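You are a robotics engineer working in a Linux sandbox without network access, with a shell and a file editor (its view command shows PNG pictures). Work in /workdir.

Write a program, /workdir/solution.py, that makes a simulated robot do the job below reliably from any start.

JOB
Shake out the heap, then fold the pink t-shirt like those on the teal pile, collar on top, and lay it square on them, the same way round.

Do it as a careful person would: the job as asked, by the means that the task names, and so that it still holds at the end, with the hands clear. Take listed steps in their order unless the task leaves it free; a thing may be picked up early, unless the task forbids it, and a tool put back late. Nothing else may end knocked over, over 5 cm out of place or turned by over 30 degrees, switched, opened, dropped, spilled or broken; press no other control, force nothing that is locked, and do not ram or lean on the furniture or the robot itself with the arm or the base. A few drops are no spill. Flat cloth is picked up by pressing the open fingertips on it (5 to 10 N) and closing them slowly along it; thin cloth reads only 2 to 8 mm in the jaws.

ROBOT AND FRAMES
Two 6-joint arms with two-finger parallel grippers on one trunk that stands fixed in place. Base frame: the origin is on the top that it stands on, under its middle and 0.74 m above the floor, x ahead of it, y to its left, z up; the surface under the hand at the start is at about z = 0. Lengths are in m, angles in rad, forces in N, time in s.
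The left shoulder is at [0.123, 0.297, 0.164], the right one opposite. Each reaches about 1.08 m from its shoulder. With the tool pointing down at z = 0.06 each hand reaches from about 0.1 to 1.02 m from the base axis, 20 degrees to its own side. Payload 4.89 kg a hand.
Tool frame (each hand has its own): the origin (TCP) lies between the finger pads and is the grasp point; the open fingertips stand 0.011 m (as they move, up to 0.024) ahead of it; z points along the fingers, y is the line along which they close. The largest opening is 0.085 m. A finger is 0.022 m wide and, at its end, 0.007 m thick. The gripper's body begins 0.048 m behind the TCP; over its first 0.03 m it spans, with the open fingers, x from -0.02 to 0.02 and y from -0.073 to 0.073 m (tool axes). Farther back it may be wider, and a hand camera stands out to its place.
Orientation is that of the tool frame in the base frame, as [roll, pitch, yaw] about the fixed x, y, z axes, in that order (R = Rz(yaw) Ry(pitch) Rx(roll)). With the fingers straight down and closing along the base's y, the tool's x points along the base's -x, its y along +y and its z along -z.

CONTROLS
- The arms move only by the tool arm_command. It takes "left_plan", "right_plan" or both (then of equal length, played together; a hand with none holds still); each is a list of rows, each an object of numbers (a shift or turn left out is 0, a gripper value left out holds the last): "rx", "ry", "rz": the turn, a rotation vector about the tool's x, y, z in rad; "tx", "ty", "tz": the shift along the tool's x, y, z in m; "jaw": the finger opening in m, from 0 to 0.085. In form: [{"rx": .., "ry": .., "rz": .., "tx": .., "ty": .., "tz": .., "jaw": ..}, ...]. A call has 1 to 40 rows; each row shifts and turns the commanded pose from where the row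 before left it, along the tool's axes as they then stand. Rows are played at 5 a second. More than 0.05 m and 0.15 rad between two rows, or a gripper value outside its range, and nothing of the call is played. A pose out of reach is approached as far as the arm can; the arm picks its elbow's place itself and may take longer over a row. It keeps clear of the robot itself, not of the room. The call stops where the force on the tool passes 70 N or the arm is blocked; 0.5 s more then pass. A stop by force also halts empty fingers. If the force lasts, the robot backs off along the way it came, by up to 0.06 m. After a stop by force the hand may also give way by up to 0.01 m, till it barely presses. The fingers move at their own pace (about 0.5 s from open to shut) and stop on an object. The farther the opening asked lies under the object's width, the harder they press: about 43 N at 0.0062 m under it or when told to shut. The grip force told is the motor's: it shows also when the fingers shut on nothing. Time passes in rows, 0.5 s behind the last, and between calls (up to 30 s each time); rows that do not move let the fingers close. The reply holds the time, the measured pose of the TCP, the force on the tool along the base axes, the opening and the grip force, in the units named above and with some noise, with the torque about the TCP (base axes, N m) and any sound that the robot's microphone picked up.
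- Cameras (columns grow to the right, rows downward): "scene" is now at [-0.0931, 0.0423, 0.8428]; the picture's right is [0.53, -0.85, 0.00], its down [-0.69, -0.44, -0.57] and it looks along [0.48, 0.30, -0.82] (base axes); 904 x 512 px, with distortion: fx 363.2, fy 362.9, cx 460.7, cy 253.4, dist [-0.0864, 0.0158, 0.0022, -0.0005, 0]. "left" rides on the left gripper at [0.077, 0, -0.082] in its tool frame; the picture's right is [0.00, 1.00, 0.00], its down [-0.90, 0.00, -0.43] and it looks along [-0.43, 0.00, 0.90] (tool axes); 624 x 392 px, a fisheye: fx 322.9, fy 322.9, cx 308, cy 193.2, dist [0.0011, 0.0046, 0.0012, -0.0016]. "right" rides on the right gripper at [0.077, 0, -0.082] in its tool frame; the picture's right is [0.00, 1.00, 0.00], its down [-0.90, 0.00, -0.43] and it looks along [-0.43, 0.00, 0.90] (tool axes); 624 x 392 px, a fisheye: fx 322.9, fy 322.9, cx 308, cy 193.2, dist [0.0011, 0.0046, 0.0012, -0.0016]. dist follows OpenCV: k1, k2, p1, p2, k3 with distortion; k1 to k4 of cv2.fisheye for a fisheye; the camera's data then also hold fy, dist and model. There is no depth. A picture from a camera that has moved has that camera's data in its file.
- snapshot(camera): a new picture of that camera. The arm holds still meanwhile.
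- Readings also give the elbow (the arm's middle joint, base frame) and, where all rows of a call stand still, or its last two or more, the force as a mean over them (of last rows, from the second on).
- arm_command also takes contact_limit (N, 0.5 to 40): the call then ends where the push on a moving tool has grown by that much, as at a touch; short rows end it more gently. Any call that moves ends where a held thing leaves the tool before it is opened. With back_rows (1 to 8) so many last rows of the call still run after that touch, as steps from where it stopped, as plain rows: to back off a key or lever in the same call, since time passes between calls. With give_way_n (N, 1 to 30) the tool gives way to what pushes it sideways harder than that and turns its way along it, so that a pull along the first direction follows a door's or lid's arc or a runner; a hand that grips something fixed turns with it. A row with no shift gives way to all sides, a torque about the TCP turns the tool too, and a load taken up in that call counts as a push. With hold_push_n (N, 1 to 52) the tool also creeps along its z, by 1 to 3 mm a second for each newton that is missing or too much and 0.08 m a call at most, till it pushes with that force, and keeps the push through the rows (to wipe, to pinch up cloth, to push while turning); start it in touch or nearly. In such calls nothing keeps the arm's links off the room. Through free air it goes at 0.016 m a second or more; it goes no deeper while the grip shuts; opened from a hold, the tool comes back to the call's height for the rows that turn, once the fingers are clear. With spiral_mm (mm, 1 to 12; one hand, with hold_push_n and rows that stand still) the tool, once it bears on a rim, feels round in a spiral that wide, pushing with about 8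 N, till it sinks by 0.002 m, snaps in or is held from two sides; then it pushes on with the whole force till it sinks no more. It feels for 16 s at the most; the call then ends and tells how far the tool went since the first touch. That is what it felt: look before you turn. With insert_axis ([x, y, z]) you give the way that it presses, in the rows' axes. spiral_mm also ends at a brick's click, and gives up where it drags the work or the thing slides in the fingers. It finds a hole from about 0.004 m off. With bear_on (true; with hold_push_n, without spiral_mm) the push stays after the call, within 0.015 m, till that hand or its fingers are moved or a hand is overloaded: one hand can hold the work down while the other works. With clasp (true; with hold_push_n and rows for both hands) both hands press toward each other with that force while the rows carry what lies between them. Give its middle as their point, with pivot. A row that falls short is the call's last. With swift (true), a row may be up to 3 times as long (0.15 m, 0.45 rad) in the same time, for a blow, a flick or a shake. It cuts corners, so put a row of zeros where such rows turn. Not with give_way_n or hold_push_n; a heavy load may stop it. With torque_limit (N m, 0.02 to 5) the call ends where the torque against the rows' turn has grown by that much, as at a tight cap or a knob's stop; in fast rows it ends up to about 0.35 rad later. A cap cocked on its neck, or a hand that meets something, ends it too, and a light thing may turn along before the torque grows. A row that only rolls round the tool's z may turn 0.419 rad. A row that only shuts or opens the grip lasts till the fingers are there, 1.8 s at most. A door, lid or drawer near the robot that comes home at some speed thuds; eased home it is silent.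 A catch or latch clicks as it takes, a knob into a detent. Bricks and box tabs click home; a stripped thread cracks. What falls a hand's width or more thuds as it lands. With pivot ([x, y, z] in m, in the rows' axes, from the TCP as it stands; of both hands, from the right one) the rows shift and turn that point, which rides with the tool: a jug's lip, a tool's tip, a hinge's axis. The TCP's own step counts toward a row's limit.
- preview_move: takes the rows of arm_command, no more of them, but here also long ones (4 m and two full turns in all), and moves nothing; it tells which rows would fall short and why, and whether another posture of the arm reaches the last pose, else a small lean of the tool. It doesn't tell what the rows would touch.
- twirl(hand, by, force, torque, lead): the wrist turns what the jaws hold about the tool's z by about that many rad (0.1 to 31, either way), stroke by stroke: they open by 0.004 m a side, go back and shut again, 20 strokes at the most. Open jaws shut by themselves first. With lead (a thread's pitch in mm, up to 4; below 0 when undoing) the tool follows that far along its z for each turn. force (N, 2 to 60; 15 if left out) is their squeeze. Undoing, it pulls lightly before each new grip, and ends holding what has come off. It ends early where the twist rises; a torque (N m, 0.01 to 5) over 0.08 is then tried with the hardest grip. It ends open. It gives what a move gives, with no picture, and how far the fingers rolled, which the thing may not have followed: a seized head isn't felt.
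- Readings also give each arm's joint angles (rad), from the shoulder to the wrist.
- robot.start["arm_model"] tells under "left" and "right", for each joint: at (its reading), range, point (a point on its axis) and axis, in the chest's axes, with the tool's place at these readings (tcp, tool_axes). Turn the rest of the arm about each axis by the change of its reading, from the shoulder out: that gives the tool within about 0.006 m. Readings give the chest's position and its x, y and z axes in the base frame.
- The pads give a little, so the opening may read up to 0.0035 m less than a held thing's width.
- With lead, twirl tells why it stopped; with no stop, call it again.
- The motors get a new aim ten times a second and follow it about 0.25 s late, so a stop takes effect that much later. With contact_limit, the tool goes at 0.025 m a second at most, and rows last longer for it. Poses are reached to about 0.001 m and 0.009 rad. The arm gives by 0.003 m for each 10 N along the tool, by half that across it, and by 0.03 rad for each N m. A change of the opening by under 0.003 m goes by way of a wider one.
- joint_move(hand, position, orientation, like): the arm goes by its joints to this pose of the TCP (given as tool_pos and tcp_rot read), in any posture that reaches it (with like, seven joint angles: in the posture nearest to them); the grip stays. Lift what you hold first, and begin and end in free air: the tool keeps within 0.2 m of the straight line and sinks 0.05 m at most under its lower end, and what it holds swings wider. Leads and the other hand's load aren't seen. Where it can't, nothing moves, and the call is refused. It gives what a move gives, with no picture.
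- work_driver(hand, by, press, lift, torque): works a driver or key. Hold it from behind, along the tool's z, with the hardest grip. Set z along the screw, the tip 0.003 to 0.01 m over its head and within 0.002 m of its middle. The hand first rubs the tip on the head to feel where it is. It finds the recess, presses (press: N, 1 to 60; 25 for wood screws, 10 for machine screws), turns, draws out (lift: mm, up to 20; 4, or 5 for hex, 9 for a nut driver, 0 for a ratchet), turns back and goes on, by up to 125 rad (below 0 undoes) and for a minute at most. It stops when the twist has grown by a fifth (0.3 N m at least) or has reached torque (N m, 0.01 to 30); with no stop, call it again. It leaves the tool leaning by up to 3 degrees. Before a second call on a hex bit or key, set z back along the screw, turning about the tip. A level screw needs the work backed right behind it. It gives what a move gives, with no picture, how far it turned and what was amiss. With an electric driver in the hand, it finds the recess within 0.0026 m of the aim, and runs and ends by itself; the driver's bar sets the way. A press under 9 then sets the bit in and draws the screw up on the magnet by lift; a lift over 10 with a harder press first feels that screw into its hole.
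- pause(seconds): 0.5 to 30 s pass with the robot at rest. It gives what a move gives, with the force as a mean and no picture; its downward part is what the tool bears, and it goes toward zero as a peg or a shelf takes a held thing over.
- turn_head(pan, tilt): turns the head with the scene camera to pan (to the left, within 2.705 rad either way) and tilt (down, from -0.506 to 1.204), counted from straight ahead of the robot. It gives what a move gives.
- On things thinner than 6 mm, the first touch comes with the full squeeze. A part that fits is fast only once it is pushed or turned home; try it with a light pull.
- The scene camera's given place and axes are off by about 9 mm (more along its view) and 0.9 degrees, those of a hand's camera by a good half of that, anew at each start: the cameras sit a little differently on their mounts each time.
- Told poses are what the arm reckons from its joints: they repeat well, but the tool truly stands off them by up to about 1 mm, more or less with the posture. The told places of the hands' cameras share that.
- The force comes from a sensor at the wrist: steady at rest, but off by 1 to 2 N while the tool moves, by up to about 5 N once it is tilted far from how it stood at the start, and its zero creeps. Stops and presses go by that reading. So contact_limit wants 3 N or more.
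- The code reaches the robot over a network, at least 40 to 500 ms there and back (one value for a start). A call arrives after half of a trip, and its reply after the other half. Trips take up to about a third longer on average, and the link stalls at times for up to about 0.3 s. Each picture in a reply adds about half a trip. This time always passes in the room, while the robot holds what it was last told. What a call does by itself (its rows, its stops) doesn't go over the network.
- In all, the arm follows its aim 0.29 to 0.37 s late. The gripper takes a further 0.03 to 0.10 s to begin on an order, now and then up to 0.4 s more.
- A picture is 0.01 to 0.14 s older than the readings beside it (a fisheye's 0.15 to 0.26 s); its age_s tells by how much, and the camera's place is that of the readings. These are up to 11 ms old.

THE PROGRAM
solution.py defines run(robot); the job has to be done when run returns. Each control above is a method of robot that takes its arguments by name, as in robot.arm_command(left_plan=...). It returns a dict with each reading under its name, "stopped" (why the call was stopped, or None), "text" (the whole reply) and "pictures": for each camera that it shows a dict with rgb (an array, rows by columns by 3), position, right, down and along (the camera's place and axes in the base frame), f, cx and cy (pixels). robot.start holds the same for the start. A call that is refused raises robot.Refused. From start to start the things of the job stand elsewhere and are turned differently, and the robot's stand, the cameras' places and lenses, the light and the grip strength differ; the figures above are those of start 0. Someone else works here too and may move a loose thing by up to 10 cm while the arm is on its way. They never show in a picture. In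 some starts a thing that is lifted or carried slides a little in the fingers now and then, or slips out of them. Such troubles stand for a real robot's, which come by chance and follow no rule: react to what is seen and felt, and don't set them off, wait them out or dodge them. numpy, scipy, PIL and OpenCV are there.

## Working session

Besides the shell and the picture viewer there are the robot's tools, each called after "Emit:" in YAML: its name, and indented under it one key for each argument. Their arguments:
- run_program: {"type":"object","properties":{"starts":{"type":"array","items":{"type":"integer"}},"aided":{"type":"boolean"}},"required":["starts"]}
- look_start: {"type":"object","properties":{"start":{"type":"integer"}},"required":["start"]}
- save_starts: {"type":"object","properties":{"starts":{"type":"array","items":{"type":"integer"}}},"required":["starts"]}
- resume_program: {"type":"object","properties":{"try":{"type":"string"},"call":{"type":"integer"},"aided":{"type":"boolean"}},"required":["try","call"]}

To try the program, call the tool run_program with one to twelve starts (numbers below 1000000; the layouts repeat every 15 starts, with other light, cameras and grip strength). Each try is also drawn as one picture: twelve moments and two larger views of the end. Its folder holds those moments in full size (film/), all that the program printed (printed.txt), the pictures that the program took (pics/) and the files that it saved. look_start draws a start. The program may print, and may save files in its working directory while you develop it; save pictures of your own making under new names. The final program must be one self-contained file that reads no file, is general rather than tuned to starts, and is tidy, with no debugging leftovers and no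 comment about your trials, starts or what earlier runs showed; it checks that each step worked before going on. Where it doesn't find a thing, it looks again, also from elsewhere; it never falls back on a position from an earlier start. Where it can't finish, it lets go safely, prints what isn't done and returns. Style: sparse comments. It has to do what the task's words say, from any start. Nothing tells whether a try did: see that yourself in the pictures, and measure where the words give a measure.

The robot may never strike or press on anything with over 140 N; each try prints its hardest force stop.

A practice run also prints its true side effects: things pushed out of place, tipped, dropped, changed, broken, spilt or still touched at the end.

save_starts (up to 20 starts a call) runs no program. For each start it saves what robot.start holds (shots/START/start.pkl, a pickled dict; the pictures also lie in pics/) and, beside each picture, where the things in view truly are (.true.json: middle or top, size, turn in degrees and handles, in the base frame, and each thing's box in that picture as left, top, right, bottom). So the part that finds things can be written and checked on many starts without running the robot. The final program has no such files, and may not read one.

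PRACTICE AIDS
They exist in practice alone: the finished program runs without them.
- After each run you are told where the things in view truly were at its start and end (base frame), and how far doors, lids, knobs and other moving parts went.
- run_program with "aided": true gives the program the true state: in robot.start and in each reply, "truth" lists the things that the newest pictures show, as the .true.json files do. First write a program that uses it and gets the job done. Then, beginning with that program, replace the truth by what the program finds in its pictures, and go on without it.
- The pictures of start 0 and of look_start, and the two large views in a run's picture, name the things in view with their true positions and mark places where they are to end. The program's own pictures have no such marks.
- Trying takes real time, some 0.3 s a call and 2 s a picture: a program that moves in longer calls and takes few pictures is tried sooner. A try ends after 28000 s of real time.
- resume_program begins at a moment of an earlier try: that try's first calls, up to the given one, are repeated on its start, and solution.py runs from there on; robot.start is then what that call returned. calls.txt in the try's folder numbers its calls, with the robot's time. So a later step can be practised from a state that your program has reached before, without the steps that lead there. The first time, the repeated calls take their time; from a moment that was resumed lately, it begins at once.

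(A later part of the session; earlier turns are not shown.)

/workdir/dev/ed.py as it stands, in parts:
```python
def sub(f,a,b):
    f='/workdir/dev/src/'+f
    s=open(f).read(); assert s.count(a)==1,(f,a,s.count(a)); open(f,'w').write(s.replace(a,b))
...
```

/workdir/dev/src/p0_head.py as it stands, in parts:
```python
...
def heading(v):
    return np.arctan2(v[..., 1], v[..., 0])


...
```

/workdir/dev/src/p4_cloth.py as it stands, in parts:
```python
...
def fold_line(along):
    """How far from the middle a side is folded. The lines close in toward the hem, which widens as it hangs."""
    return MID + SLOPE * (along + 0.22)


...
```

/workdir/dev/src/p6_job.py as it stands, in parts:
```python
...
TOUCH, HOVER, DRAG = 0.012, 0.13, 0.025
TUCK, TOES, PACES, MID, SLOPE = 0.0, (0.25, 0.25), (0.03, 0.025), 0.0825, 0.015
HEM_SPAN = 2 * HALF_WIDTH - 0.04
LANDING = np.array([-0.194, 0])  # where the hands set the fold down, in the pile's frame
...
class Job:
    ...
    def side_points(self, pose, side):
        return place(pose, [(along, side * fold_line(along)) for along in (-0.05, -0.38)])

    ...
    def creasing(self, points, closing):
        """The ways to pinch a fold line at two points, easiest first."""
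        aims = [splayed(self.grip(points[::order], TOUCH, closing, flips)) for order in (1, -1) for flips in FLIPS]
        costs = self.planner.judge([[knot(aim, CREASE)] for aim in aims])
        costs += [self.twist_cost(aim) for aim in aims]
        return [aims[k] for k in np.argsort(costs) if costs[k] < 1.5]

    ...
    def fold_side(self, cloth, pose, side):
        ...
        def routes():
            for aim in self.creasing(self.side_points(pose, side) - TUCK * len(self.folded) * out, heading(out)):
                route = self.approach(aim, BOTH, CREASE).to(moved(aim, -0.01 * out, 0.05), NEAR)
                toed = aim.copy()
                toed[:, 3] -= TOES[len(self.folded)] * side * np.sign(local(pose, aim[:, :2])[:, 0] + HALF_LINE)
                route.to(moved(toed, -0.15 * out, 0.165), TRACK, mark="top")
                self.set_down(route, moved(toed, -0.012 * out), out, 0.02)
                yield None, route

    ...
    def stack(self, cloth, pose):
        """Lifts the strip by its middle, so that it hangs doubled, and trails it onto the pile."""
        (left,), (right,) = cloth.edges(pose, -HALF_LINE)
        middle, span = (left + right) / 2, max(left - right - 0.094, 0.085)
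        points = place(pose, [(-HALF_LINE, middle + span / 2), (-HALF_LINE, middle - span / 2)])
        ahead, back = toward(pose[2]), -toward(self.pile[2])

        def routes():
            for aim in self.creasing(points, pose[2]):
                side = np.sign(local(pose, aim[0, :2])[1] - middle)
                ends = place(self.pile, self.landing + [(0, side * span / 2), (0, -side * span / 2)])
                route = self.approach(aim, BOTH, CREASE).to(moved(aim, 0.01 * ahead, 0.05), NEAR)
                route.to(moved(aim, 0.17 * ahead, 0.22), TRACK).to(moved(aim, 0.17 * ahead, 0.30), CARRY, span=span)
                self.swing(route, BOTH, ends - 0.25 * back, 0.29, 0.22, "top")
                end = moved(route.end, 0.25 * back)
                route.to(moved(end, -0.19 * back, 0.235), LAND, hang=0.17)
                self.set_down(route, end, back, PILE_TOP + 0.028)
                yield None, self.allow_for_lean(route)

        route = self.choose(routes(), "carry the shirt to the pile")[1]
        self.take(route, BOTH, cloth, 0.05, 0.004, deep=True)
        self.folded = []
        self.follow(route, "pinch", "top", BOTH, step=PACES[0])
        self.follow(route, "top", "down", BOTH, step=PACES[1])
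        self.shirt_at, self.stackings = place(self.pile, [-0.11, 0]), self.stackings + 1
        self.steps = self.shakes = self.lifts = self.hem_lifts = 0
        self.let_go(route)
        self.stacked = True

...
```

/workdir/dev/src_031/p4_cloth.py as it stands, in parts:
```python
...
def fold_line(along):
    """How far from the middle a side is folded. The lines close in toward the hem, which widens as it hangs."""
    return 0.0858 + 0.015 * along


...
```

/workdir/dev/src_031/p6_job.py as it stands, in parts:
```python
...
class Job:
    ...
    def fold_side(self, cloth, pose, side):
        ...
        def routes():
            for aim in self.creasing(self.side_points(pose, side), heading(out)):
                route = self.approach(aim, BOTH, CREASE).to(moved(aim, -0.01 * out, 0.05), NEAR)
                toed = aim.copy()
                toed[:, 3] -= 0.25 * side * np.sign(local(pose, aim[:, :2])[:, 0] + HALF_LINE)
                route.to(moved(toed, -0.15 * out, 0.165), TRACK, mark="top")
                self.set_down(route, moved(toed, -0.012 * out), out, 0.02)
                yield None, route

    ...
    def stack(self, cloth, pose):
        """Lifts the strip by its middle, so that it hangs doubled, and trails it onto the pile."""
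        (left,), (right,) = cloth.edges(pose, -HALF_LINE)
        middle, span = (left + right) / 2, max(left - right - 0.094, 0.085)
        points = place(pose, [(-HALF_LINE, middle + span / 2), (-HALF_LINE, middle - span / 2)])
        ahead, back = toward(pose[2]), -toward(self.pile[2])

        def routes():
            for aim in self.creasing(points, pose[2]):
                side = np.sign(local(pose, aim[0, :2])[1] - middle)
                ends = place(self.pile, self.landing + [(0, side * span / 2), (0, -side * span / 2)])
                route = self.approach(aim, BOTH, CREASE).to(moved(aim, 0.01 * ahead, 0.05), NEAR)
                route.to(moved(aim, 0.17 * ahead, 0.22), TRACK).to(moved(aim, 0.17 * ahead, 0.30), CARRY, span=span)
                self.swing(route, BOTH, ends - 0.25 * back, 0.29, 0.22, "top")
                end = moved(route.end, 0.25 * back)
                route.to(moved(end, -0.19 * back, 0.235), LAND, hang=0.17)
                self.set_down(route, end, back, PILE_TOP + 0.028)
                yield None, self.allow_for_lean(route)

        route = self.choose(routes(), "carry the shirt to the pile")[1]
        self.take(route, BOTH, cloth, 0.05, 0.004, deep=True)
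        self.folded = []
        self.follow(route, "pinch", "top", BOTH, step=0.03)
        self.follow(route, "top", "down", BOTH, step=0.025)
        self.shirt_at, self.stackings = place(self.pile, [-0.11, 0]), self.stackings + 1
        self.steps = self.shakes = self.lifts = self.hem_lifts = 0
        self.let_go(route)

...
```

```bash
cd /workdir/dev; sed -n 235,470p src/p6_job.py
```

```text
            if self.planner.plan(route.to(goal, FIXED, FREE, floor=HOVER - 0.01)):
                yield route

    def complete(self, route):
        """Adds the way to a planned route's start; False if the arms can't go all of it."""
        if route.given:
            return self.hands.within_reach(route.states)
        for lead in itertools.islice(self.transit(route.states[0]), 2):
            if self.hands.within_reach(np.concatenate([lead.states[:-1], route.states])):
                route.after(lead)
                return True
        return False

    def choose(self, routes, purpose, wanted=2):
        """The cheapest of the first few routes that can be planned, with what came along with it."""
        for retries in (0, 2, 1):
            found, failed = [], []
            for note, route in routes:
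                planned = self.planner.plan(route, retries)
                if planned and self.complete(route):
                    found.append((note, route))
                else:
                    route.caution *= 3 if planned else 1
                    failed.append((note, route))
                if len(found) == wanted:
                    break
            if found:
                return min(found, key=lambda f: f[1].cost)
            routes = sorted(failed, key=lambda f: f[1].strain)[:4]
        raise NoWay(f"the arms have no way to {purpose}")

    def follow(self, route, start, end, used=(False, False), **options):
        """Plays the part of a route between two marks and checks that the used hands still hold the cloth."""
        touched = self.hands.move(route.states[route.marks[start] + 1:route.marks[end] + 1], **options)
        if not self.hands.holding[np.array(used)].all():
            raise Trouble("the cloth slipped out of the fingers")
        return touched

    def onward(self, route, used, aim, firm, way=None, **limits):
        """Extends a route for the used hands; an idle one stays out of the way."""
        route.to(np.where(used[:, None], aim, route.end), firmness(used, firm),
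                 firmness(used, firm if way is None else way), floor=np.where(used, 0, 0.2), **limits)

    def approach(self, aim, used, firm):
        rest = self.resting()[0]
        hover = np.where(used[:, None], moved(aim, z=np.maximum(aim[:, 2] + 0.08, HOVER)), rest)
        route = Route(hover, firmness(used, NEAR), floor=np.where(used, 0, 0.2))
        self.onward(route, used, moved(aim, z=aim[:, 2] + 0.03), firm, NEAR)
        self.onward(route, used, aim, firm, mark="pinch")
        return route

    def take(self, route, used, cloth, opening, least, deep):
        """Goes to the route's pinch and gets at least so much cloth into each used hand."""
        self.follow(route, "start", "hover", jaws=np.where(used, opening, 0.03), step=0.045)
        self.doubted = not self.doubted and not self.still_there(cloth, used)
        if self.doubted:
            raise Trouble("the shirt seems to have been moved")
        self.stacked = False
        self.follow(route, "hover", "pinch", step=0.03)
        self.hands.pinch(used, opening, deep)
        for wider in (0.008, 0.016):
            poor, missed = used & (self.hands.openings < least), used & (self.hands.openings < 0.0015)
            if poor.any():
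                self.hands.open(poor, opening + wider)
                if missed.any():
                    now = self.hands.state
                    raised = moved(now, z=now[:, 2] + 0.015 * missed)
                    inward = 0.009 * missed[:, None] * unit(cloth.centre - now[:, :2])
                    self.hands.move([raised, moved(raised, inward), moved(now, inward, now[:, 2] + 0.004 * missed)])
                self.hands.pinch(poor, opening + wider, True)
        if (used & ~self.hands.holding).any():
            raise Trouble("the fingers caught no cloth")
        self.laid = None

    def swing(self, route, used, points, z, hang, mark=None):
        """Carries what hangs from the hands to new points, turning the hands along with the line between them."""
        first = route.end
        if not used.all():
            aim = moved(first, points - first[:, :2], z)
            aim[:, 3] += wrap(heading(points - self.hands.bases) - heading(first[:, :2] - self.hands.bases))
            return self.onward(route, used, aim, TRACK, CARRY, hang=hang * used, mark=mark)
        turn, spans = line_of(points) - line_of(first), (span_of(first), span_of(points))
        count = int(abs(turn) / 0.35) + 1
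        for share in np.arange(1, count + 1) / count:
            span = np.interp(share, (0, 1), spans)
            middle = (first[:, :2] + share * (points - first[:, :2])).mean(0)
            aim = first.copy()
            aim[:, :2] = middle + np.outer((-span / 2, span / 2), toward(line_of(first) + share * turn))
            aim[:, 2] += min(2 * share, 1) * (z - first[:, 2])
            aim[:, 3] += share * turn
            aim[:, 4:] *= 1 - share * route.given
            if share < 1:
                route.to(aim, CARRY, span=max(span, span_of(route.end)), hang=hang)
            else:
                route.to(aim, TRACK, CARRY, mark, span=span, hang=hang)

    # -- spreading

    def lay_points(self, lay, span):
        """Where the hands end up; a lay is (x, y, heading of the drag, side that the left hand is on)."""
        return place(lay, [(0, lay[3] * span / 2), (0, -lay[3] * span / 2)])

    def rank_lays(self, lays, used, span, depth):
        """Lays (cost, lay), with the cost of the arms' poses at their start and end added."""
        groups = []
        for _, lay in lays:
            points = self.lay_points(lay, span)
            aim = np.where(used[:, None], self.grip(points, 0.02, lay[2] + np.pi / 2), self.resting()[0])
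            top = np.where(used[:, None], moved(aim, -(depth + DRAG) * toward(lay[2]), depth + 0.04), aim)
            groups.append([knot(aim, firmness(used, NEAR)), knot(top, firmness(used, TRACK), hang=depth * used)])
        costs = self.planner.judge(groups) + [cost for cost, _ in lays]
        return [(costs[k], lays[k][1]) for k in np.argsort(costs)]

    def free_lays(self, used, span, depth, sides=(1,), by_hem=False):
        """Lays anywhere, best those that bring the shirt near the place and heading for folding."""
        trail = depth if used.all() else depth + 0.12
        shape, spot = box((-trail, 0.02), (-span / 2 - 0.04, span / 2 + 0.04)), self.spots[0][1]
        handy, facing = place(spot, [-LENGTH / 2, 0]), spot[2] + np.pi * by_hem
        lays = [(cost / 3 + 3 * np.sum((place(pose, [-depth / 2, 0]) - handy) ** 2)
                 + (0.15 if by_hem else 0.04) * wrap(pose[2] - facing) ** 2, np.r_[pose, side])
                for cost, pose in self.roomy(shape, 2) for side in sides]
        return self.rank_lays(lays, used, span, depth)

    def lay_down(self, route, used, lay, span, depth):
        """Extends a route from the top of a lay: the cloth trails onto the table behind the hands."""
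        top, ahead = route.end, toward(lay[2])
        self.onward(route, used, moved(top, 0.012 * ahead, depth - 0.025), TRACK)
        self.onward(route, used, moved(top, (depth + DRAG - 0.055) * ahead, 0.05), TRACK)
        self.onward(route, used, moved(top, (depth + DRAG) * ahead, 0.018), NEAR, mark="down")
        self.onward(route, used, moved(top, (depth + DRAG + 0.015) * ahead, HOVER + 0.02), LOOSE, mark="away")

    def lifting(self, aim, used, cloth, lay, span, depth):
        """A whole route: pinch, lift, carry to the start of a lay, stretch there and lay down."""
        route = self.approach(aim, used, CORNER)
        inward = unit(cloth.centre - aim[used, :2].mean(0))
        self.onward(route, used, moved(aim, 0.01 * inward, aim[:, 2] + 0.05), NEAR)
        self.onward(route, used, moved(aim, 0.07 * inward, 0.25), CARRY, span=span_of(aim) * used.all())
        self.to_top(route, used, lay, min(span, span_of(aim)) * used.all(), depth)
        if used.all():
            self.to_top(route, used, lay, span, depth, "stretched")
        self.lay_down(route, used, lay, span, depth)
        return route

    def to_top(self, route, used, lay, span, depth, mark="top"):
        self.swing(route, used, self.lay_points(lay, span) - (depth + DRAG) * toward(lay[2]), depth + 0.04, depth, mark)

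    def stretch(self, longest):
        """Draws the hands apart till the cloth between them is taut, and eases off a little."""
        now = self.hands.state
        spread = np.outer((-0.5, 0.5), unit(now[1, :2] - now[0, :2]))
        for span in np.arange(longest, span_of(now), -0.03):
            route = Route(now)
            for between in np.linspace(span_of(now), span, 6)[1:]:
                aim = moved(now, spread * (between - span_of(now)))
                route.to(aim, CARRY * [3, 3, 1, 3, 3, 3], mark="wide", span=between)
            if self.planner.plan(route):
                if self.follow(route, "start", "wide", BOTH, contact_limit=3.0, step=0.01):
                    self.hands.move([moved(self.hands.state, -0.014 * spread)])
                break
        return span_of(self.hands.state)

    def shake(self, used, ahead):
        now = self.hands.state
        jolts = np.array([(0.05, 0.03), (-0.05, -0.05)] * 2 + [(0, 0)])
        for size in (1.0, 0.5):
            states = [np.where(used[:, None], moved(now, a * ahead, now[:, 2] + z), now) for a, z in size * jolts]
            if self.planner.strain(np.array(states)).max() < 0.015:
                left, right = self.hands.rows(np.repeat(states, 2, axis=0))
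                self.hands.call("arm_command", left_plan=left, right_plan=right, swift=True)
                return

    def put_down(self, used, lays, span, depth):
        def routes():
            for _, lay in lays[:10]:
                route = Route(self.hands.state)
                self.to_top(route, used, lay, span, depth)
                self.lay_down(route, used, lay, span, depth)
                yield lay, route

        lay, route = self.choose(routes(), "lay the shirt down", wanted=1)
        self.follow(route, "start", "top", used)
        self.hands.call("pause", seconds=2.0)
        self.follow(route, "top", "down", used, step=0.03)
        self.hands.open(used, 0.03)
        self.follow(route, "down", "away")
        self.laid, self.shirt_at = lay, place(lay, [-depth / 2, 0])
        self.released = self.lay_points(lay, span)

    def corner_grip(self, points, closing, flips):
        return self.grip(points, TOUCH + PILE_TOP * (self.off_pile(points) < 0.025), closing, flips)

    def twist_cost(self, aim):
        return 0.004 * ((aim[:, 3] - heading(aim[:, :2] - self.hands.bases)) ** 2).sum()

    def near_lays(self, lays, points, span):
        """Lays in order of their cost with the turn from the line through these points added."""
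        turns = [line_of(self.lay_points(lay, span)) - line_of(points) for _, lay in lays]
        return by_cost((cost + 0.03 * turn ** 2, lay) for (cost, lay), turn in zip(lays, turns))

    def lift_two(self, cloth, points, span, depth, lays_for, exact=False):
        """Takes the cloth by two points, shakes it out between the hands and lays it down."""
        points = self.table.within(points)
        picks = [(order, self.corner_grip(points[::order], heading(points[1] - points[0]), flips))
                 for order in (1, -1) for flips in FLIPS]
        costs = self.planner.judge([[knot(aim, CORNER)] for _, aim in picks])
        lays = {order: self.near_lays(lays_for(order), points[::order], span) for order in (1, -1)}
        options = by_cost((cost + more + self.twist_cost(aim) + 0.05 * rank, order, aim, lay)
                          for cost, (order, aim) in zip(costs, picks) if cost < 0.6
                          for rank, (more, lay) in enumerate(lays[order][:4]))
        routes = (((order, lay), self.lifting(aim, BOTH, cloth, lay, span, depth))
                  for _, order, aim, lay in options[:14])
        (order, lay), route = self.choose(routes, "lift the shirt with both hands")
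        self.take(route, BOTH, cloth, 0.035, 0.0034 if exact else 0.0015, deep=exact)
        self.follow(route, "pinch", "top", BOTH)
        span = min(self.stretch(span + 0.04 if exact else 0.5), 0.45)
        self.shake(BOTH, toward(lay[2]))
        if exact:
            lays = [(0, lay)] + lays[order]
        else:
            lays = self.near_lays(self.free_lays(BOTH, span, depth, [lay[3]]), self.hands.state, span)
        self.put_down(BOTH, lays, span, depth)

    def lift_one(self, cloth, point):
        """Takes the cloth by one point, shakes it out and lays it down lengthwise."""
        points, depth, options = self.table.within(np.array([point, point])), 0.48, []
        grips = [self.corner_grip(points, heading(point - cloth.centre) + np.pi / 2, flips) for flips in FLIPS[::3]]
        for used in np.eye(2, dtype=bool):
            aims = [np.where(used[:, None], grip, self.resting()[0]) for grip in grips]
            costs = self.planner.judge([[knot(aim, firmness(used, CORNER))] for aim in aims])
            if costs.min() < 0.6:
                lays = self.free_lays(used, 0, depth)[:4]
                options += [(cost + more, used, aim, lay) for cost, aim in zip(costs, aims) for more, lay in lays]
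        routes = (((used, lay), self.lifting(aim, used, cloth, lay, 0, depth))
                  for _, used, aim, lay in by_cost(options))
        (used, lay), route = self.choose(routes, "lift the shirt")
        self.take(route, used, cloth, 0.035, 0.0015, deep=False)
```

```bash
cd /workdir/dev; cat src/p1_arm.py src/p2_plan.py src/p3_vision.py; cat ed.py; cat fin.py
```

```text
# ---------------------------------------------------------------- arms

def tool_pose(state):
    angles = state[..., 3:].reshape(-1, 3) * [1, -1, 1]
    axes = Rotation.from_euler("ZYX", angles).as_matrix().reshape(state.shape[:-1] + (3, 3)) * [-1, 1, -1]
    return state[..., :3] - TIP * axes[..., 2], axes


def gaps(a, ra, b, rb):
    squares = dot(a, a)[..., None] + dot(b, b)[..., None, :] - 2 * a @ np.swapaxes(b, -1, -2)
    return np.sqrt(np.maximum(squares, 1e-9)) - ra[..., None] - rb[..., None, :]


class Arm:
    """Inverse kinematics of one arm, and its shape as a chain of balls."""
    RADII = np.repeat([0.065, 0.068, 0.052, 0.066, 0.056, 0.045, 0.046, 0.03, 0.02, 0.024],
                      [3, 2, 4, 2, 1, 5, 9, 2, 2, 1])
    ROOT, ELBOW, WRIST, KNUCKLE, HAND, FINGERS = 5, 12, 17, 19, 24, slice(28, 30)

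    def __init__(self, model, chest):
        points, tcp = np.array(model["point"]) + chest, np.array(model["tcp"]) + chest
        across, wrist = np.array(model["axis"][1]), np.array(model["axis"][5])
        self.base = points[0]
        self.side = np.sign(self.base[1])
        self.shoulder = abs((points[1] - points[0]) @ across)
        self.offset = abs((points[5] - points[0]) @ across)
        self.upper = np.linalg.norm(np.cross(points[3] - points[1], across))
        self.fore = np.linalg.norm(np.cross(points[4] - points[3], across))
        self.link = abs((points[6] - points[5]) @ wrist)
        self.hand = np.linalg.norm(np.cross(tcp - points[5], wrist))
        self.limits = np.array(model["range"])[[0, 1, 3, 4, 5, 6]] + [0.1, -0.1]
        self.limits[4] = 0.4, np.pi - 0.4

    def solve(self, state):
        """Joint angles, how far the wrist lies outside its reach (two ways), and the balls' centres."""
        tcp, axes = tool_pose(state)
        x, y, z = axes[..., 0], axes[..., 1], axes[..., 2]
        wrist = tcp - self.hand * z
        d = wrist - self.base
        radius = np.hypot(d[..., 0], d[..., 1])
        swing = heading(d) + self.side * np.arcsin(np.minimum(self.offset / radius, 1))
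        ahead = np.stack([np.cos(swing), np.sin(swing), 0 * swing], -1)
        inward = -self.side * np.cross(UP, ahead)
        link = unit(np.cross(z, np.cross(UP, ahead)))
        knuckle = wrist - self.link * link
        out, up = dot(knuckle - self.base, ahead), knuckle[..., 2] - self.base[2]
        reach = np.hypot(out, up)
        bend = np.arccos(np.clip((reach ** 2 - self.upper ** 2 - self.fore ** 2) / (2 * self.upper * self.fore), -1, 1))
        lift = np.arctan2(out, up) - np.arctan2(self.fore * np.sin(bend), self.upper + self.fore * np.cos(bend))
        twist = state[..., 3] - swing
        twist += wrap(np.arctan2(dot(np.cross(link, x), z), -dot(link, x)) - twist)
        joints = np.stack([-self.side * swing, lift, bend, lift + bend + np.arctan2(link[..., 2], dot(link, ahead)),
                           np.arccos(np.clip(dot(z, inward), -1, 1)), self.side * twist], -1)
        base = self.base + 0 * ahead
        elbow = base + self.upper * (ahead * np.sin(lift)[..., None] + UP * np.cos(lift)[..., None])
        fore_end = knuckle - self.offset * inward

        def chain(a, b, n):
            return [a + (b - a) * t for t in np.linspace(0, 1, n)]

        balls = (chain(base - 0.12 * UP, base + 0.02 * UP, 3) + [base + 0.07 * inward, base + 0.155 * inward]
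                 + chain(base + self.shoulder * inward, elbow + self.shoulder * inward, 6)[1:-1]
                 + [elbow + k * inward for k in (0.155, 0.08, 0.015)] + chain(elbow, fore_end, 7)[1:-1]
                 + chain(fore_end - 0.02 * inward, knuckle, 3) + [knuckle - 0.03 * link, wrist]
                 + chain(wrist - 0.02 * z, tcp - 0.15 * z, 3) + [tcp - 0.017 * x - 0.099 * z]
                 + [tcp - 0.055 * z + k * y for k in (0.042, -0.042)] + [tcp + k * y for k in (0.018, -0.018)]
                 + [tcp + 0.078 * x - 0.096 * z])
        beyond = np.stack([reach - (self.upper + self.fore - 0.025), self.offset + 0.07 - radius], -1)
        return joints, beyond, np.stack(balls, -2)

    def winding(self, states):
        """The whole turns of yaw that are to be taken off these states to keep the last joint in its range."""
        twist = self.side * self.solve(states)[0][..., 5]
        return 2 * np.pi * np.round((twist.max() + twist.min()) / (4 * np.pi))


# ---------------------------------------------------------------- planning

# The camera post as balls (x, y, z, radius).
POST = np.array([[0, 0, 0.04, 0.055], [0.02, 0, 0.1, 0.035], [-0.07, 0, 0.1, 0.04], [-0.16, 0, 0.84, 0.11]]
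                + [[-0.16 * t, 0, 0.1 + 0.7 * t, 0.028] for t in np.linspace(0, 1, 12)])

# How firmly each number of a hand's state is held to its aim.
FREE = np.array([0.3, 0.3, 0.5, 0.02, 0.05, 0.05])
LOOSE = np.array([2, 2, 2, 0.1, 0.1, 0.1])
CARRY = np.array([1, 1, 10, 0.1, 0.1, 0.1])
TRACK = np.array([100, 100, 100, 0.2, 0.15, 0.15])
NEAR = np.array([100, 100, 100, 0.5, 0.2, 0.3])
LAND = np.array([30, 30, 100, 0.6, 0.4, 0.4])
CORNER = np.array([100, 100, 100, 0.3, 0.3, 30])
CREASE = np.array([100, 100, 100, 1.5, 0.3, 30])
FIXED = np.full(6, 100.0)

Knot = namedtuple("Knot", "aim firm span floor hang sight")


def knot(aim, firm, span=0.0, floor=-1.0, hang=0.0, sight=(0, 0, 0, 0)):
    """An aim for both hands. They stay span apart, empty ones stay above floor, cloth of length hang dangles from them,
    and sight is (x, y, radius, hand): the circle that the arms are to leave in view of that hand's camera."""
    return Knot(np.array(aim, float), firm + np.zeros((2, 6)), span, floor + np.zeros(2), hang + np.zeros(2),
                np.array(sight, float))


def stacked(knots):
    return Knot(*map(np.array, zip(*knots)))


class Route:
    """A chain of knots. After planning, states holds what the hands are to do at each of them.
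    Without a firmness, the first knot is where the hands are now."""

    def __init__(self, start, firm=None, **limits):
        self.given = firm is None
        self.knots = [knot(start, FIXED if self.given else firm, **limits)]
        self.states, self.cost, self.strain, self.caution = None, np.inf, np.inf, 1.0
        self.marks = {"start": 0}

    def to(self, aim, firm, way=None, mark=None, **limits):
        last, aim = self.knots[-1].aim, np.array(aim, float)
        change = aim - last
        count = int(max(np.linalg.norm(change[:, :3], axis=1).max() / 0.085, abs(change[:, 3:]).max() / 0.4)) + 1
        self.knots += [knot(last + change * k / count, firm if way is None else way, **limits) for k in range(1, count)]
        self.knots.append(knot(aim, firm, **limits))
        self.marks[mark] = len(self.knots) - 1
        return self

    def split(self, k):
        """Adds a knot halfway between knot k and the next."""
        a, b = self.knots[k:k + 2]
        self.knots.insert(k + 1, Knot((a.aim + b.aim) / 2, *map(np.minimum, a[1:], b[1:])))
        self.states = np.insert(self.states, k + 1, self.states[k:k + 2].mean(0), 0)
        self.marks = {mark: n + int(n > k) for mark, n in self.marks.items()}

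    def after(self, lead):
        """Puts a planned route that ends where this one starts in front of it."""
        steps = len(lead.states) - 1
        self.marks = {mark: k + steps for mark, k in self.marks.items()} | {"start": 0, "hover": steps}
        self.states, self.cost = np.concatenate([lead.states[:-1], self.states]), self.cost + lead.cost

    @property
    def end(self):
        return self.knots[-1].aim.copy()


class Planner:
    """Bends routes, as far as their firmness allows, till the arms clear each other and the room."""
    SMOOTH = np.array([1, 1, 1, 0.15, 0.3, 0.3])
    WEIGHT, ALLOWED, COMFORT = 30, 0.008, 0.04

    def __init__(self, arms, table):
        self.arms, self.table = arms, table
        self.random = np.random.default_rng(0)

    def rules(self, states, knots):
        """By how many metres each rule is broken: first those where room to spare is welcome, then the others.
        States are (..., knot, hand, 6)."""
        r, limb, wide, exact, bodies = Arm.RADII, np.arange(len(Arm.RADII)) < Arm.WRIST, [], [], []
        for i, arm in enumerate(self.arms):
            joints, beyond, balls = arm.solve(states[..., i, :])
            bodies.append(balls)
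            height, tip = balls[..., 2], states[..., i, :3]
            overhang = 0.04 + 0.3 * np.maximum(height - r - 0.2, 0) + 3 * np.maximum(height - r - 0.5, 0)
            overhang[..., :Arm.ELBOW] = 1
            room = np.where(self.table.walls, -0.03 - 0.025 * limb[:, None], overhang[..., None])
            cloth = tip[..., None, :] - UP * (knots.hang[:, i, None] * np.linspace(0.1, 1, 5))[..., None]
            cloth_room = np.where(knots.hang[:, i, None] > 0, 0.02, -1) + np.zeros(5)
            sight = knots.sight[:, 2:3] * ((knots.sight[:, 3:] != i) | (np.arange(len(r)) < Arm.ELBOW))
            aside = np.linalg.norm(balls[..., :2] - knots.sight[:, None, :2], axis=-1) - r
            wide += [0.2 * np.maximum(joints - arm.limits[:, 1], arm.limits[:, 0] - joints), beyond,
                     0.03 - gaps(balls[..., Arm.KNUCKLE:, :], r[Arm.KNUCKLE:], balls[..., :9, :], r[:9]).min(-1),
                     0.015 - gaps(balls, r, POST[:, :3], POST[:, 3]).min(-1)[..., Arm.ROOT:],
                     (self.table.past(balls) + r[:, None] - room).max(-1)[..., Arm.ROOT:]]
            exact += [0.01 - gaps(balls[..., Arm.HAND:, :], r[Arm.HAND:], balls[..., 12:18, :], r[12:18]).min(-1),
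                      np.delete(r + 0.025 - height, Arm.FINGERS, -1)[..., Arm.ROOT:],
                      (knots.floor[:, i] - tip[..., 2])[..., None],
                      -gaps(cloth, cloth_room, balls[..., :9, :], r[:9]).min(-1),
                      (0.1 * (sight > 0) * (sight * (1.1 - height / 0.7) - aside))[..., 3:]]
        between = gaps(bodies[0], r, bodies[1], r)
        margin, empty = 0.023 + 0.012 * (np.arange(Arm.HAND) < Arm.ELBOW), knots.floor.max(-1, keepdims=True) > 0.1
        wide += [margin - between[..., :Arm.HAND, :].min(-1), margin - between[..., :Arm.HAND].min(-2)]
        exact += [0.012 - between[..., Arm.HAND:, Arm.HAND:].min(-1),
                  0.12 * empty * (0.06 - between[..., Arm.ELBOW:, :].min(-1))]
        apart = states[..., 0, :3] - states[..., 1, :3]
        off_span = np.stack([np.linalg.norm(apart, axis=-1) - knots.span, apart[..., 2]], -1)
        exact = [np.maximum(np.concatenate(exact, -1), 0), (knots.span > 0)[:, None] * off_span]
        return np.concatenate(wide, -1), np.concatenate(exact, -1)

    def strain(self, states, knots=None):
        """The worst broken rule at each state."""
        wide, exact = self.rules(states, knots or stacked([knot(state, FIXED) for state in states]))
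        return np.maximum(wide.max(-1), abs(exact).max(-1))

    def relax(self, knots, chained, rounds, start=None, caution=1.0):
        """Damped Gauss-Newton on all knots; unless chained, each is solved by itself."""
        knots = stacked(knots)
        count, aim, firm = len(knots.aim), knots.aim.reshape(-1, 12), knots.firm.reshape(-1, 12) ** 2
        smooth = np.tile(self.SMOOTH, 2) ** 2 * chained
        links = np.diff(np.eye(count if chained else 1), axis=0)
        links = links.T @ links
        probes = np.vstack([np.zeros(12), 1e-4 * np.eye(12)])[:, None]

        def residuals(x):
            wide, exact = self.rules(x.reshape(x.shape[:-1] + (2, 6)), knots)
            wide = self.WEIGHT * np.maximum(wide, 0) + caution * np.maximum(wide + self.COMFORT, 0)
            return np.concatenate([wide, self.WEIGHT * exact], -1)

        def costs(x):
            each = (residuals(x) ** 2).sum(-1) + (firm * (x - aim) ** 2).sum(-1)
            each[..., 1:] += (smooth * np.diff(x, axis=-2) ** 2).sum(-1)
            return each

        x = aim.copy() if start is None else start.reshape(-1, 12)
        shares = np.array([1, 0.5, 0.2, 0.06, 0])[:, None, None]
        for _ in range(rounds):
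            values = residuals(x + probes)
            slopes = np.moveaxis((values[1:] - values[0]) / 1e-4, 0, 1)
            blocks = slopes @ slopes.transpose(0, 2, 1) + (firm + 0.01)[:, None] * np.eye(12)
            pull = (slopes @ values[0][..., None])[..., 0] + firm * (x - aim)
            if chained:
                matrix = linalg.block_diag(*blocks) + np.kron(links, np.diag(smooth))
                step = np.linalg.solve(matrix, (pull + links @ x * smooth).ravel()).reshape(-1, 12)
            else:
                step = np.linalg.solve(blocks, pull[..., None])[..., 0]
            size = abs(step * np.tile([3, 3, 3, 1, 1, 1], 2)).max(None if chained else 1, keepdims=True)
            tries = x - shares * step / np.maximum(size / 0.5, 1)
            each = costs(tries)
            best = np.full(count, each.sum(1).argmin()) if chained else each.argmin(0)
            x, cost = tries[best, np.arange(count)], each[best, np.arange(count)]
            if each[-1].sum() - cost.sum() < 1e-3 * cost.sum():
                break
        return x.reshape(-1, 2, 6), cost

    def judge(self, groups):
        """A quick cost for each group of separate knots."""
        knots = [k for group in groups for k in group]
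        cost = np.concatenate([self.relax(knots[k:k + 200], False, 10)[1] for k in range(0, len(knots), 200)])
        return np.add.reduceat(cost, np.cumsum([0] + [len(group) for group in groups[:-1]]))

    def settle(self, route):
        """Relaxes a route, with more knots where the way between two breaks a rule. Returns each knot's strain."""
        for last in (False, False, False, True):
            states, cost = self.relax(route.knots, True, 40, route.states, route.caution)
            route.states, route.cost = states, cost[int(route.given):].sum()
            strain = self.strain(states, stacked(route.knots))
            between = self.strain((states + np.concatenate([states[:1], states[:-1]])) / 2) - 0.004
            for values in (strain, between):
                values[:2] -= max(values[0], 0) * route.given
            if last or strain.max() > self.ALLOWED or between.max() < self.ALLOWED:
                return np.maximum(strain, between)
            for k in np.flatnonzero(between[1:] > self.ALLOWED / 2)[::-1]:
                route.split(k)

    def march(self, route):
        """States found knot by knot, each from the one before, so that no arm jumps through an obstacle."""
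        states = [route.states[0]]
        for last, this in zip(route.knots, route.knots[1:]):
            guess = states[-1] + (this.aim - last.aim) / 2
            for aim in ((last.aim + this.aim) / 2, this.aim):
                state = self.relax([this._replace(aim=aim)], False, 4, guess)[0][0]
                guess = state + (this.aim - last.aim) / 2
            states.append(state)
        return np.array(states)

    def plan(self, route, retries=0):
        """Whether the route can be gone. Each retry begins from the best of many postures at the most strained knot."""
        if not route.given:
            aims = stacked(route.knots).aim
            winding = [arm.winding(aims[:, i]) for i, arm in enumerate(self.arms)]
            for k in route.knots:
                k.aim[:, 3] -= winding
        if route.states is None:
            route.states = stacked(route.knots).aim
            if self.settle(route).max() > self.ALLOWED and route.cost < 20:
                route.states = self.march(route)
        for left in range(retries, -1, -1):
            strain = self.settle(route)
            route.strain, worst, index = strain.max(), strain.argmax(), np.arange(len(strain))
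            if route.strain < self.ALLOWED or not left:
                return route.strain < self.ALLOWED
            scatter = self.random.normal(0, [0, 0, 0, 0.35, 0.35, 0.35], (40, 2, 6))
            tries, costs = self.relax([route.knots[worst]] * 40, False, 15, route.knots[worst].aim + scatter)
            window = np.exp(-((index - worst) / 5) ** 2) * (index >= route.given)
            route.states = route.states + window[:, None, None] * (tries[costs.argmin()] - route.states[worst])


# ---------------------------------------------------------------- pictures

def project(camera, points):
    d = np.asarray(points, float) - camera["position"]
    x, y, z = (d @ np.asarray(camera[axis]) for axis in ("right", "down", "along"))
    k = camera["dist"]
    if camera["model"] == "fisheye":
        r = np.hypot(x, y) + 1e-12
        t = np.arctan2(r, z)
        scale = t * np.polyval([k[3], k[2], k[1], k[0], 1], t * t) / r
        u, v, valid = x * scale, y * scale, t < 1.1
    else:
        a, b = x / np.maximum(z, 1e-3), y / np.maximum(z, 1e-3)
        r2 = a * a + b * b
        scale = np.polyval([k[4], k[1], k[0], 1], r2)
        u = a * scale + 2 * k[2] * a * b + k[3] * (r2 + 2 * a * a)
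        v = b * scale + 2 * k[3] * a * b + k[2] * (r2 + 2 * b * b)
        valid = (z > 0.02) & (r2 < 2.6)
    pixels = np.stack([camera["f"] * u + camera["cx"], camera["fy"] * v + camera["cy"]], -1)
    return np.where(valid[..., None], pixels, -1e4)


class View:
    """A picture redrawn from above on the plane at height z. Rows run along x and columns along y."""

    def __init__(self, camera, balls, centre, half, step=0.0015, z=0.005):
        self.step, self.origin = step, np.asarray(centre, float)[:2] - half
        cells = np.arange(int(2 * half / step))
        self.xy = self.origin + step * np.stack(np.meshgrid(cells, cells, indexing="ij"), -1)
        pixels = project(camera, np.dstack([self.xy, np.full(self.xy.shape[:2], z)])).astype(np.float32)
        clear = np.full(camera["rgb"].shape[:2], 255, np.uint8)
        ring = toward(np.linspace(0, 2 * np.pi, 16))
        for *ball, radius in balls:
            ray = np.array(ball) - camera["position"]
            if np.linalg.norm(ray) > 1.5 * radius:
                a = unit(np.cross(ray, camera["right"]))
                rim = project(camera, ball + 1.1 * radius * ring @ [a, unit(np.cross(ray, a))])
                if (rim[:, 0] > -1e4).sum() > 2:
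                    cv2.fillConvexPoly(clear, cv2.convexHull(rim[rim[:, 0] > -1e4].astype(np.int32)), 0)
        self.rgb = cv2.remap(np.ascontiguousarray(camera["rgb"]), pixels, None, cv2.INTER_CUBIC).astype(np.float32)
        self.seen = cv2.remap(clear, pixels, None, cv2.INTER_LINEAR) == 255
        smooth = cv2.GaussianBlur(self.rgb, (0, 0), 0.8)
        self.hue, self.saturation, self.value = np.moveaxis(cv2.cvtColor(smooth / 255, cv2.COLOR_RGB2HSV), -1, 0)

    def at(self, image, points):
        cells = np.moveaxis((np.asarray(points) - self.origin) / self.step, -1, 0)
        return ndimage.map_coordinates(image.astype(np.float32), cells, order=1, mode="nearest")

    def pink(self):
        return (((self.hue > 300) | (self.hue < 8)) & (self.saturation > 0.2) & (self.value > 0.1)) & self.seen

    def teal(self):
        return (abs(self.hue - 178) < 38) & (self.saturation > 0.15) & self.seen


class Table:
    """The table top as a rectangle, and which of its edges stand against a wall."""

    def __init__(self, views):
        view = views[0]
        seen = np.sum([v.seen for v in views], 0)

        def mean(images):
            return np.sum([image * v.seen for image, v in zip(images, views)], 0) / np.maximum(seen, 1)

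        teal = mean([v.teal() for v in views])
        hue, saturation = mean([v.hue for v in views]), mean([v.saturation for v in views])
        near = (seen > 0) & (np.linalg.norm(view.xy - [0.15, 0], axis=-1) < 0.25) & (abs(hue - 35) < 20)
        if near.sum() < 50:
            raise Trouble("the table isn't in view")
        redder, paler = np.median(hue[near]) - hue, np.median(saturation[near]) - saturation
        unlike = np.hypot(np.maximum(redder / 3.6, -redder / 40), np.maximum(paler / 0.15, -paler / 0.35))
        likeness = np.clip(2.4 - 2.4 * unlike, -2, 1) * (seen > 0)
        likeness[mean([v.pink() for v in views]) + teal > 0.2] = 0
        labels = ndimage.label(teal > 0.6)[0]
        panel = (teal > 0.6) & (np.bincount(labels.ravel())[labels] * view.step ** 2 > 0.08)
        radius, bearing = np.linalg.norm(view.xy, axis=-1), np.degrees(heading(view.xy)).astype(int) % 360
        nearest = np.full(360, np.inf)
        np.minimum.at(nearest, bearing[panel], radius[panel])
        likeness[radius >= nearest[bearing]] = -2
        line = np.arange(-1.2, 1.2, 0.01)
        grid = np.stack(np.meshgrid(line, line, indexing="ij"), -1)
        zero, best = len(line) // 2, -np.inf
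        for turn in np.radians(np.arange(-45, 45, 1.0)):
            turned = view.at(likeness, place(np.array([0, 0, turn]), grid))
            spans = [slice(zero - 5, zero + 30), slice(zero - 30, zero + 30)]
            for axis in (0, 1, 0, 1, 0, 1):
                sums = np.cumsum(turned[:, spans[1]].sum(1) if axis == 0 else turned[spans[0]].sum(0))
                spans[axis] = slice(np.argmin(sums[:zero]) + 1, zero + np.argmax(sums[zero:]) + 1)
            if turned[tuple(spans)].sum() > best:
                best, self.pose = turned[tuple(spans)].sum(), np.array([0, 0, turn])
                self.extent = np.array([[line[s.start] - 0.005, line[s.stop - 1] + 0.005] for s in spans])
        self.normals = toward(self.pose[2] + np.pi * np.array([1, 0, 1.5, 0.5]))
        self.offsets = self.extent.ravel() * [-1, 1, -1, 1]
        past = self.past(view.xy)
        strips = [(past[..., k] > 0.02) & (past[..., k] < 0.09) & (np.delete(past, k, -1).max(-1) < 0) & (seen > 0)
                  for k in range(4)]
        self.walls = np.array([strip.sum() < 20 or teal[strip].mean() > 0.4 for strip in strips])

    def past(self, points):
        """How far points lie beyond each edge."""
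        return points[..., :2] @ self.normals.T - self.offsets

    def within(self, points, margin=0.02):
        return points - np.maximum(self.past(points) + margin, 0) @ self.normals


def sub(f,a,b):
    f='/workdir/dev/src/'+f
    s=open(f).read(); assert s.count(a)==1,(f,a,s.count(a)); open(f,'w').write(s.replace(a,b))
def between(f,a,b,new):
    f='/workdir/dev/src/'+f
    s=open(f).read(); assert s.count(a)==1,(f,a,s.count(a)); i=s.index(a); j=s.index(b,i) if b else len(s); open(f,'w').write(s[:i]+new+s[j:])
A,P,V,C,H,J,Z='p1_arm.py','p2_plan.py','p3_vision.py','p4_cloth.py','p5_hands.py','p6_job.py','z_dev.py'
"""Final top views of a run without logs: python fin.py 031 [starts]"""
import sys,glob,os,json
import numpy as np
for f in sorted(glob.glob('/workdir/dev/src/p[0-9]*.py')): exec(compile(open(f).read(),f,'exec'))
import geo
from sheet import sheet,lab
PILES={0:(0.129,-0.175,-100),1:(0.104,-0.209,-110),2:(0.062,-0.189,-87),3:(0.162,-0.194,-100),4:(0.112,-0.207,-87),5:(-0.028,-0.183,-88),7:(0.337,-0.007,131),8:(0.022,-0.189,-89),
 9:(0.096,-0.197,-81),11:(0.264,0.037,105),12:(0.274,0.032,148),13:(0.094,-0.183,-104),14:(0.267,0.057,121),6:(0.162,-0.21,-86.3),10:(0.037,-0.174,-101.7)}
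def px(view,p):
    n=view.xy.shape[0]; c=(np.asarray(p)-view.origin)/view.step
    return np.int32(np.round(np.stack([n-1-c[...,1],n-1-c[...,0]],-1)))
if __name__=='__main__':
    ims=[]; size=int(os.environ.get('SIZE',380)); half=float(os.environ.get('HALF',0.17))
    for d in sorted(glob.glob(f'/workdir/runs/{sys.argv[1]}*')):
        n=int(d.split('start')[1])
        if sys.argv[2:] and str(n) not in sys.argv[2:]: continue
        cam=geo.load(sorted(glob.glob(d+'/pics/*.png'),key=lambda f:int(os.path.basename(f).split('_')[0]))[-1])
        cam['position']=np.array(cam['position'])
        x,y,a=PILES[n%15]; P=np.array([x,y,np.radians(a+90)])
        v=View(cam,[],P,half,2*half/size,z=0.055); im=np.ascontiguousarray(np.clip(v.rgb,0,255).astype(np.uint8)[::-1,::-1])
        cv2.polylines(im,[px(v,place(P,mirrored([(0.1145,0.0945),(-0.1145,0.0945)])))],True,(255,255,0),1,cv2.LINE_AA)
        c=Patch.find(v,v.pink()); b=c.bounds(P)
        print(n,'x',(b[:,0]*1000).round(),'y',(b[:,1]*1000).round(),'size',(np.diff(b,axis=0)*1000).round())
        ims.append(lab(im,n))
    sheet(ims,min(4,len(ims)))
```

```bash
cd /workdir/dev; cp -r src src_034; cat > /tmp/e.py <<'EOF'
from ed import *
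sub(J,"TUCK, TOES, PACES, MID, SLOPE = 0.0, (0.25, 0.25), (0.03, 0.025), 0.0825, 0.015\n","")
sub(J,"self.creasing(self.side_points(pose, side) - TUCK * len(self.folded) * out, heading(out))","self.creasing(self.side_points(pose, side), heading(out))")
sub(J,"TOES[len(self.folded)] * side","0.25 * side")
sub(J,"step=PACES[0]","step=0.03")
sub(J,"step=PACES[1]","step=0.025")
sub(C,"return MID + SLOPE * (along + 0.22)","return 0.0858 + 0.015 * along")
EOF
python - < /tmp/e.py; grep -n "TUCK\|TOES\|PACES\|MID\|SLOPE" src/*.py; cat packets.py; cat mocks.sh; ls /workdir/runs | tail -60
```

```text
"""Every look at a packet on the pile, from the raw pictures of runs."""
from fin import *
def packets(prefixes):
    for a in prefixes:
      for d in sorted(glob.glob(f'/workdir/runs/{a}*')):
        n=int(d.split('start')[1]); x,y,t=PILES[n%15]; P=np.array([x,y,np.radians(t+90)]); P[:2]=place(P,[0.108,0])
        last=None
        for f in sorted(glob.glob(d+'/pics/*t.png'),key=lambda f:int(os.path.basename(f).split('_')[0])):
            k=int(os.path.basename(f).split('_')[0]); cam=json.load(open(f[:-4]+'.json'))
            if k==0 or cam['position'][2]<0.44 or cam['position'][2]>0.55 or np.hypot(cam['position'][0]-x,cam['position'][1]-y)>0.22: continue
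            cam=geo.load(f); cam['position']=np.array(cam['position'])
            v=View(cam,[],[x,y],0.2,0.0015,z=0.06); c=Patch.find(v,v.pink())
            if c and np.linalg.norm(c.centre-[x,y])<0.04 and c.area<0.06: yield f'{os.path.basename(d)[:3]}/{n}:{k}',P,c,cam
if __name__=='__main__':
    rows=[]
    for name,P,c,cam in packets(sys.argv[1:]):
        v=c.view; q=local(P,v.xy)
        plain=ndimage.binary_erosion(c.plain,iterations=5)&(np.linalg.norm(q/[1.2,1],axis=-1)>0.072)&~((abs(q[...,1])<0.045)&(q[...,0]<-0.155))
        g=np.log(v.rgb[...,0]+5)
        sm=lambda s:ndimage.gaussian_filter(g*plain,s/v.step)/np.maximum(ndimage.gaussian_filter(plain*1.0,s/v.step),1e-3)
        band=(sm(0.003)-sm(0.01))*plain
        holes=c.mask&~c.plain&(v.value>0.25)&(q[...,0]<-0.08); h=q[holes]-[0,local(P,c.centre)[1]]
        w,e=np.linalg.eigh(np.cov(h.T)); ang=np.degrees(np.arctan(e[0,1]/e[1,1]))
        r=np.sqrt(np.mean(band[plain]**2))
        im=np.clip(v.rgb,0,255).astype(np.uint8)[::-1,::-1]; b=np.clip(128+band*1200,0,255).astype(np.uint8)[::-1,::-1]
        rows.append((r,name,f'rms {r:.4f} p99 {np.percentile(abs(band[plain]),98):.3f} print area {holes.sum()*v.step**2*1e4:.1f} at {(h.mean(0)*1000).round()} sd {(np.sqrt(w)*1000).round(1)} ang {ang:.0f}',np.hstack([im[30:-30,30:-30],np.dstack([b]*3)[30:-30,30:-30]])))
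    rows.sort(key=lambda r:-r[0])
    for r in rows: print(r[1],r[2])
    sheet([lab(r[3],r[1]) for r in rows[:24]],4)
export OMP_NUM_THREADS=1 OPENBLAS_NUM_THREADS=1
echo $@ | tr ' ' '\n' | xargs -P2 -I{} sh -c 'python /workdir/dev/mock.py {} $SEED > /tmp/m{}.txt 2>&1'; for s in $@; do echo "== $s: $(sort /tmp/m$s.txt | uniq -c | cut -c9-220 | tail -5 | tr '\n' '|')"; done
029_start107
029_start108
029_start110
029_start111
029_start112
029_start113
029_start114
029_start115
029_start116
029_start118
029_start119
030_start113
031_start200
031_start202
031_start204
031_start206
031_start207
031_start208
031_start209
031_start210
031_start211
031_start212
031_start213
031_start214
032_start121
032_start124
032_start125
032_start129
032_start131
032_start132
032_start136
032_start144
032_start146
032_start147
032_start151
032_start166
033_start151
033_start154
033_start161
033_start162
033_start166
033_start169
033_start176
033_start177
033_start181
033_start184
033_start191
033_start192
034_start151
034_start154
034_start161
034_start162
034_start166
034_start169
034_start176
034_start177
034_start181
034_start184
034_start191
034_start192
```

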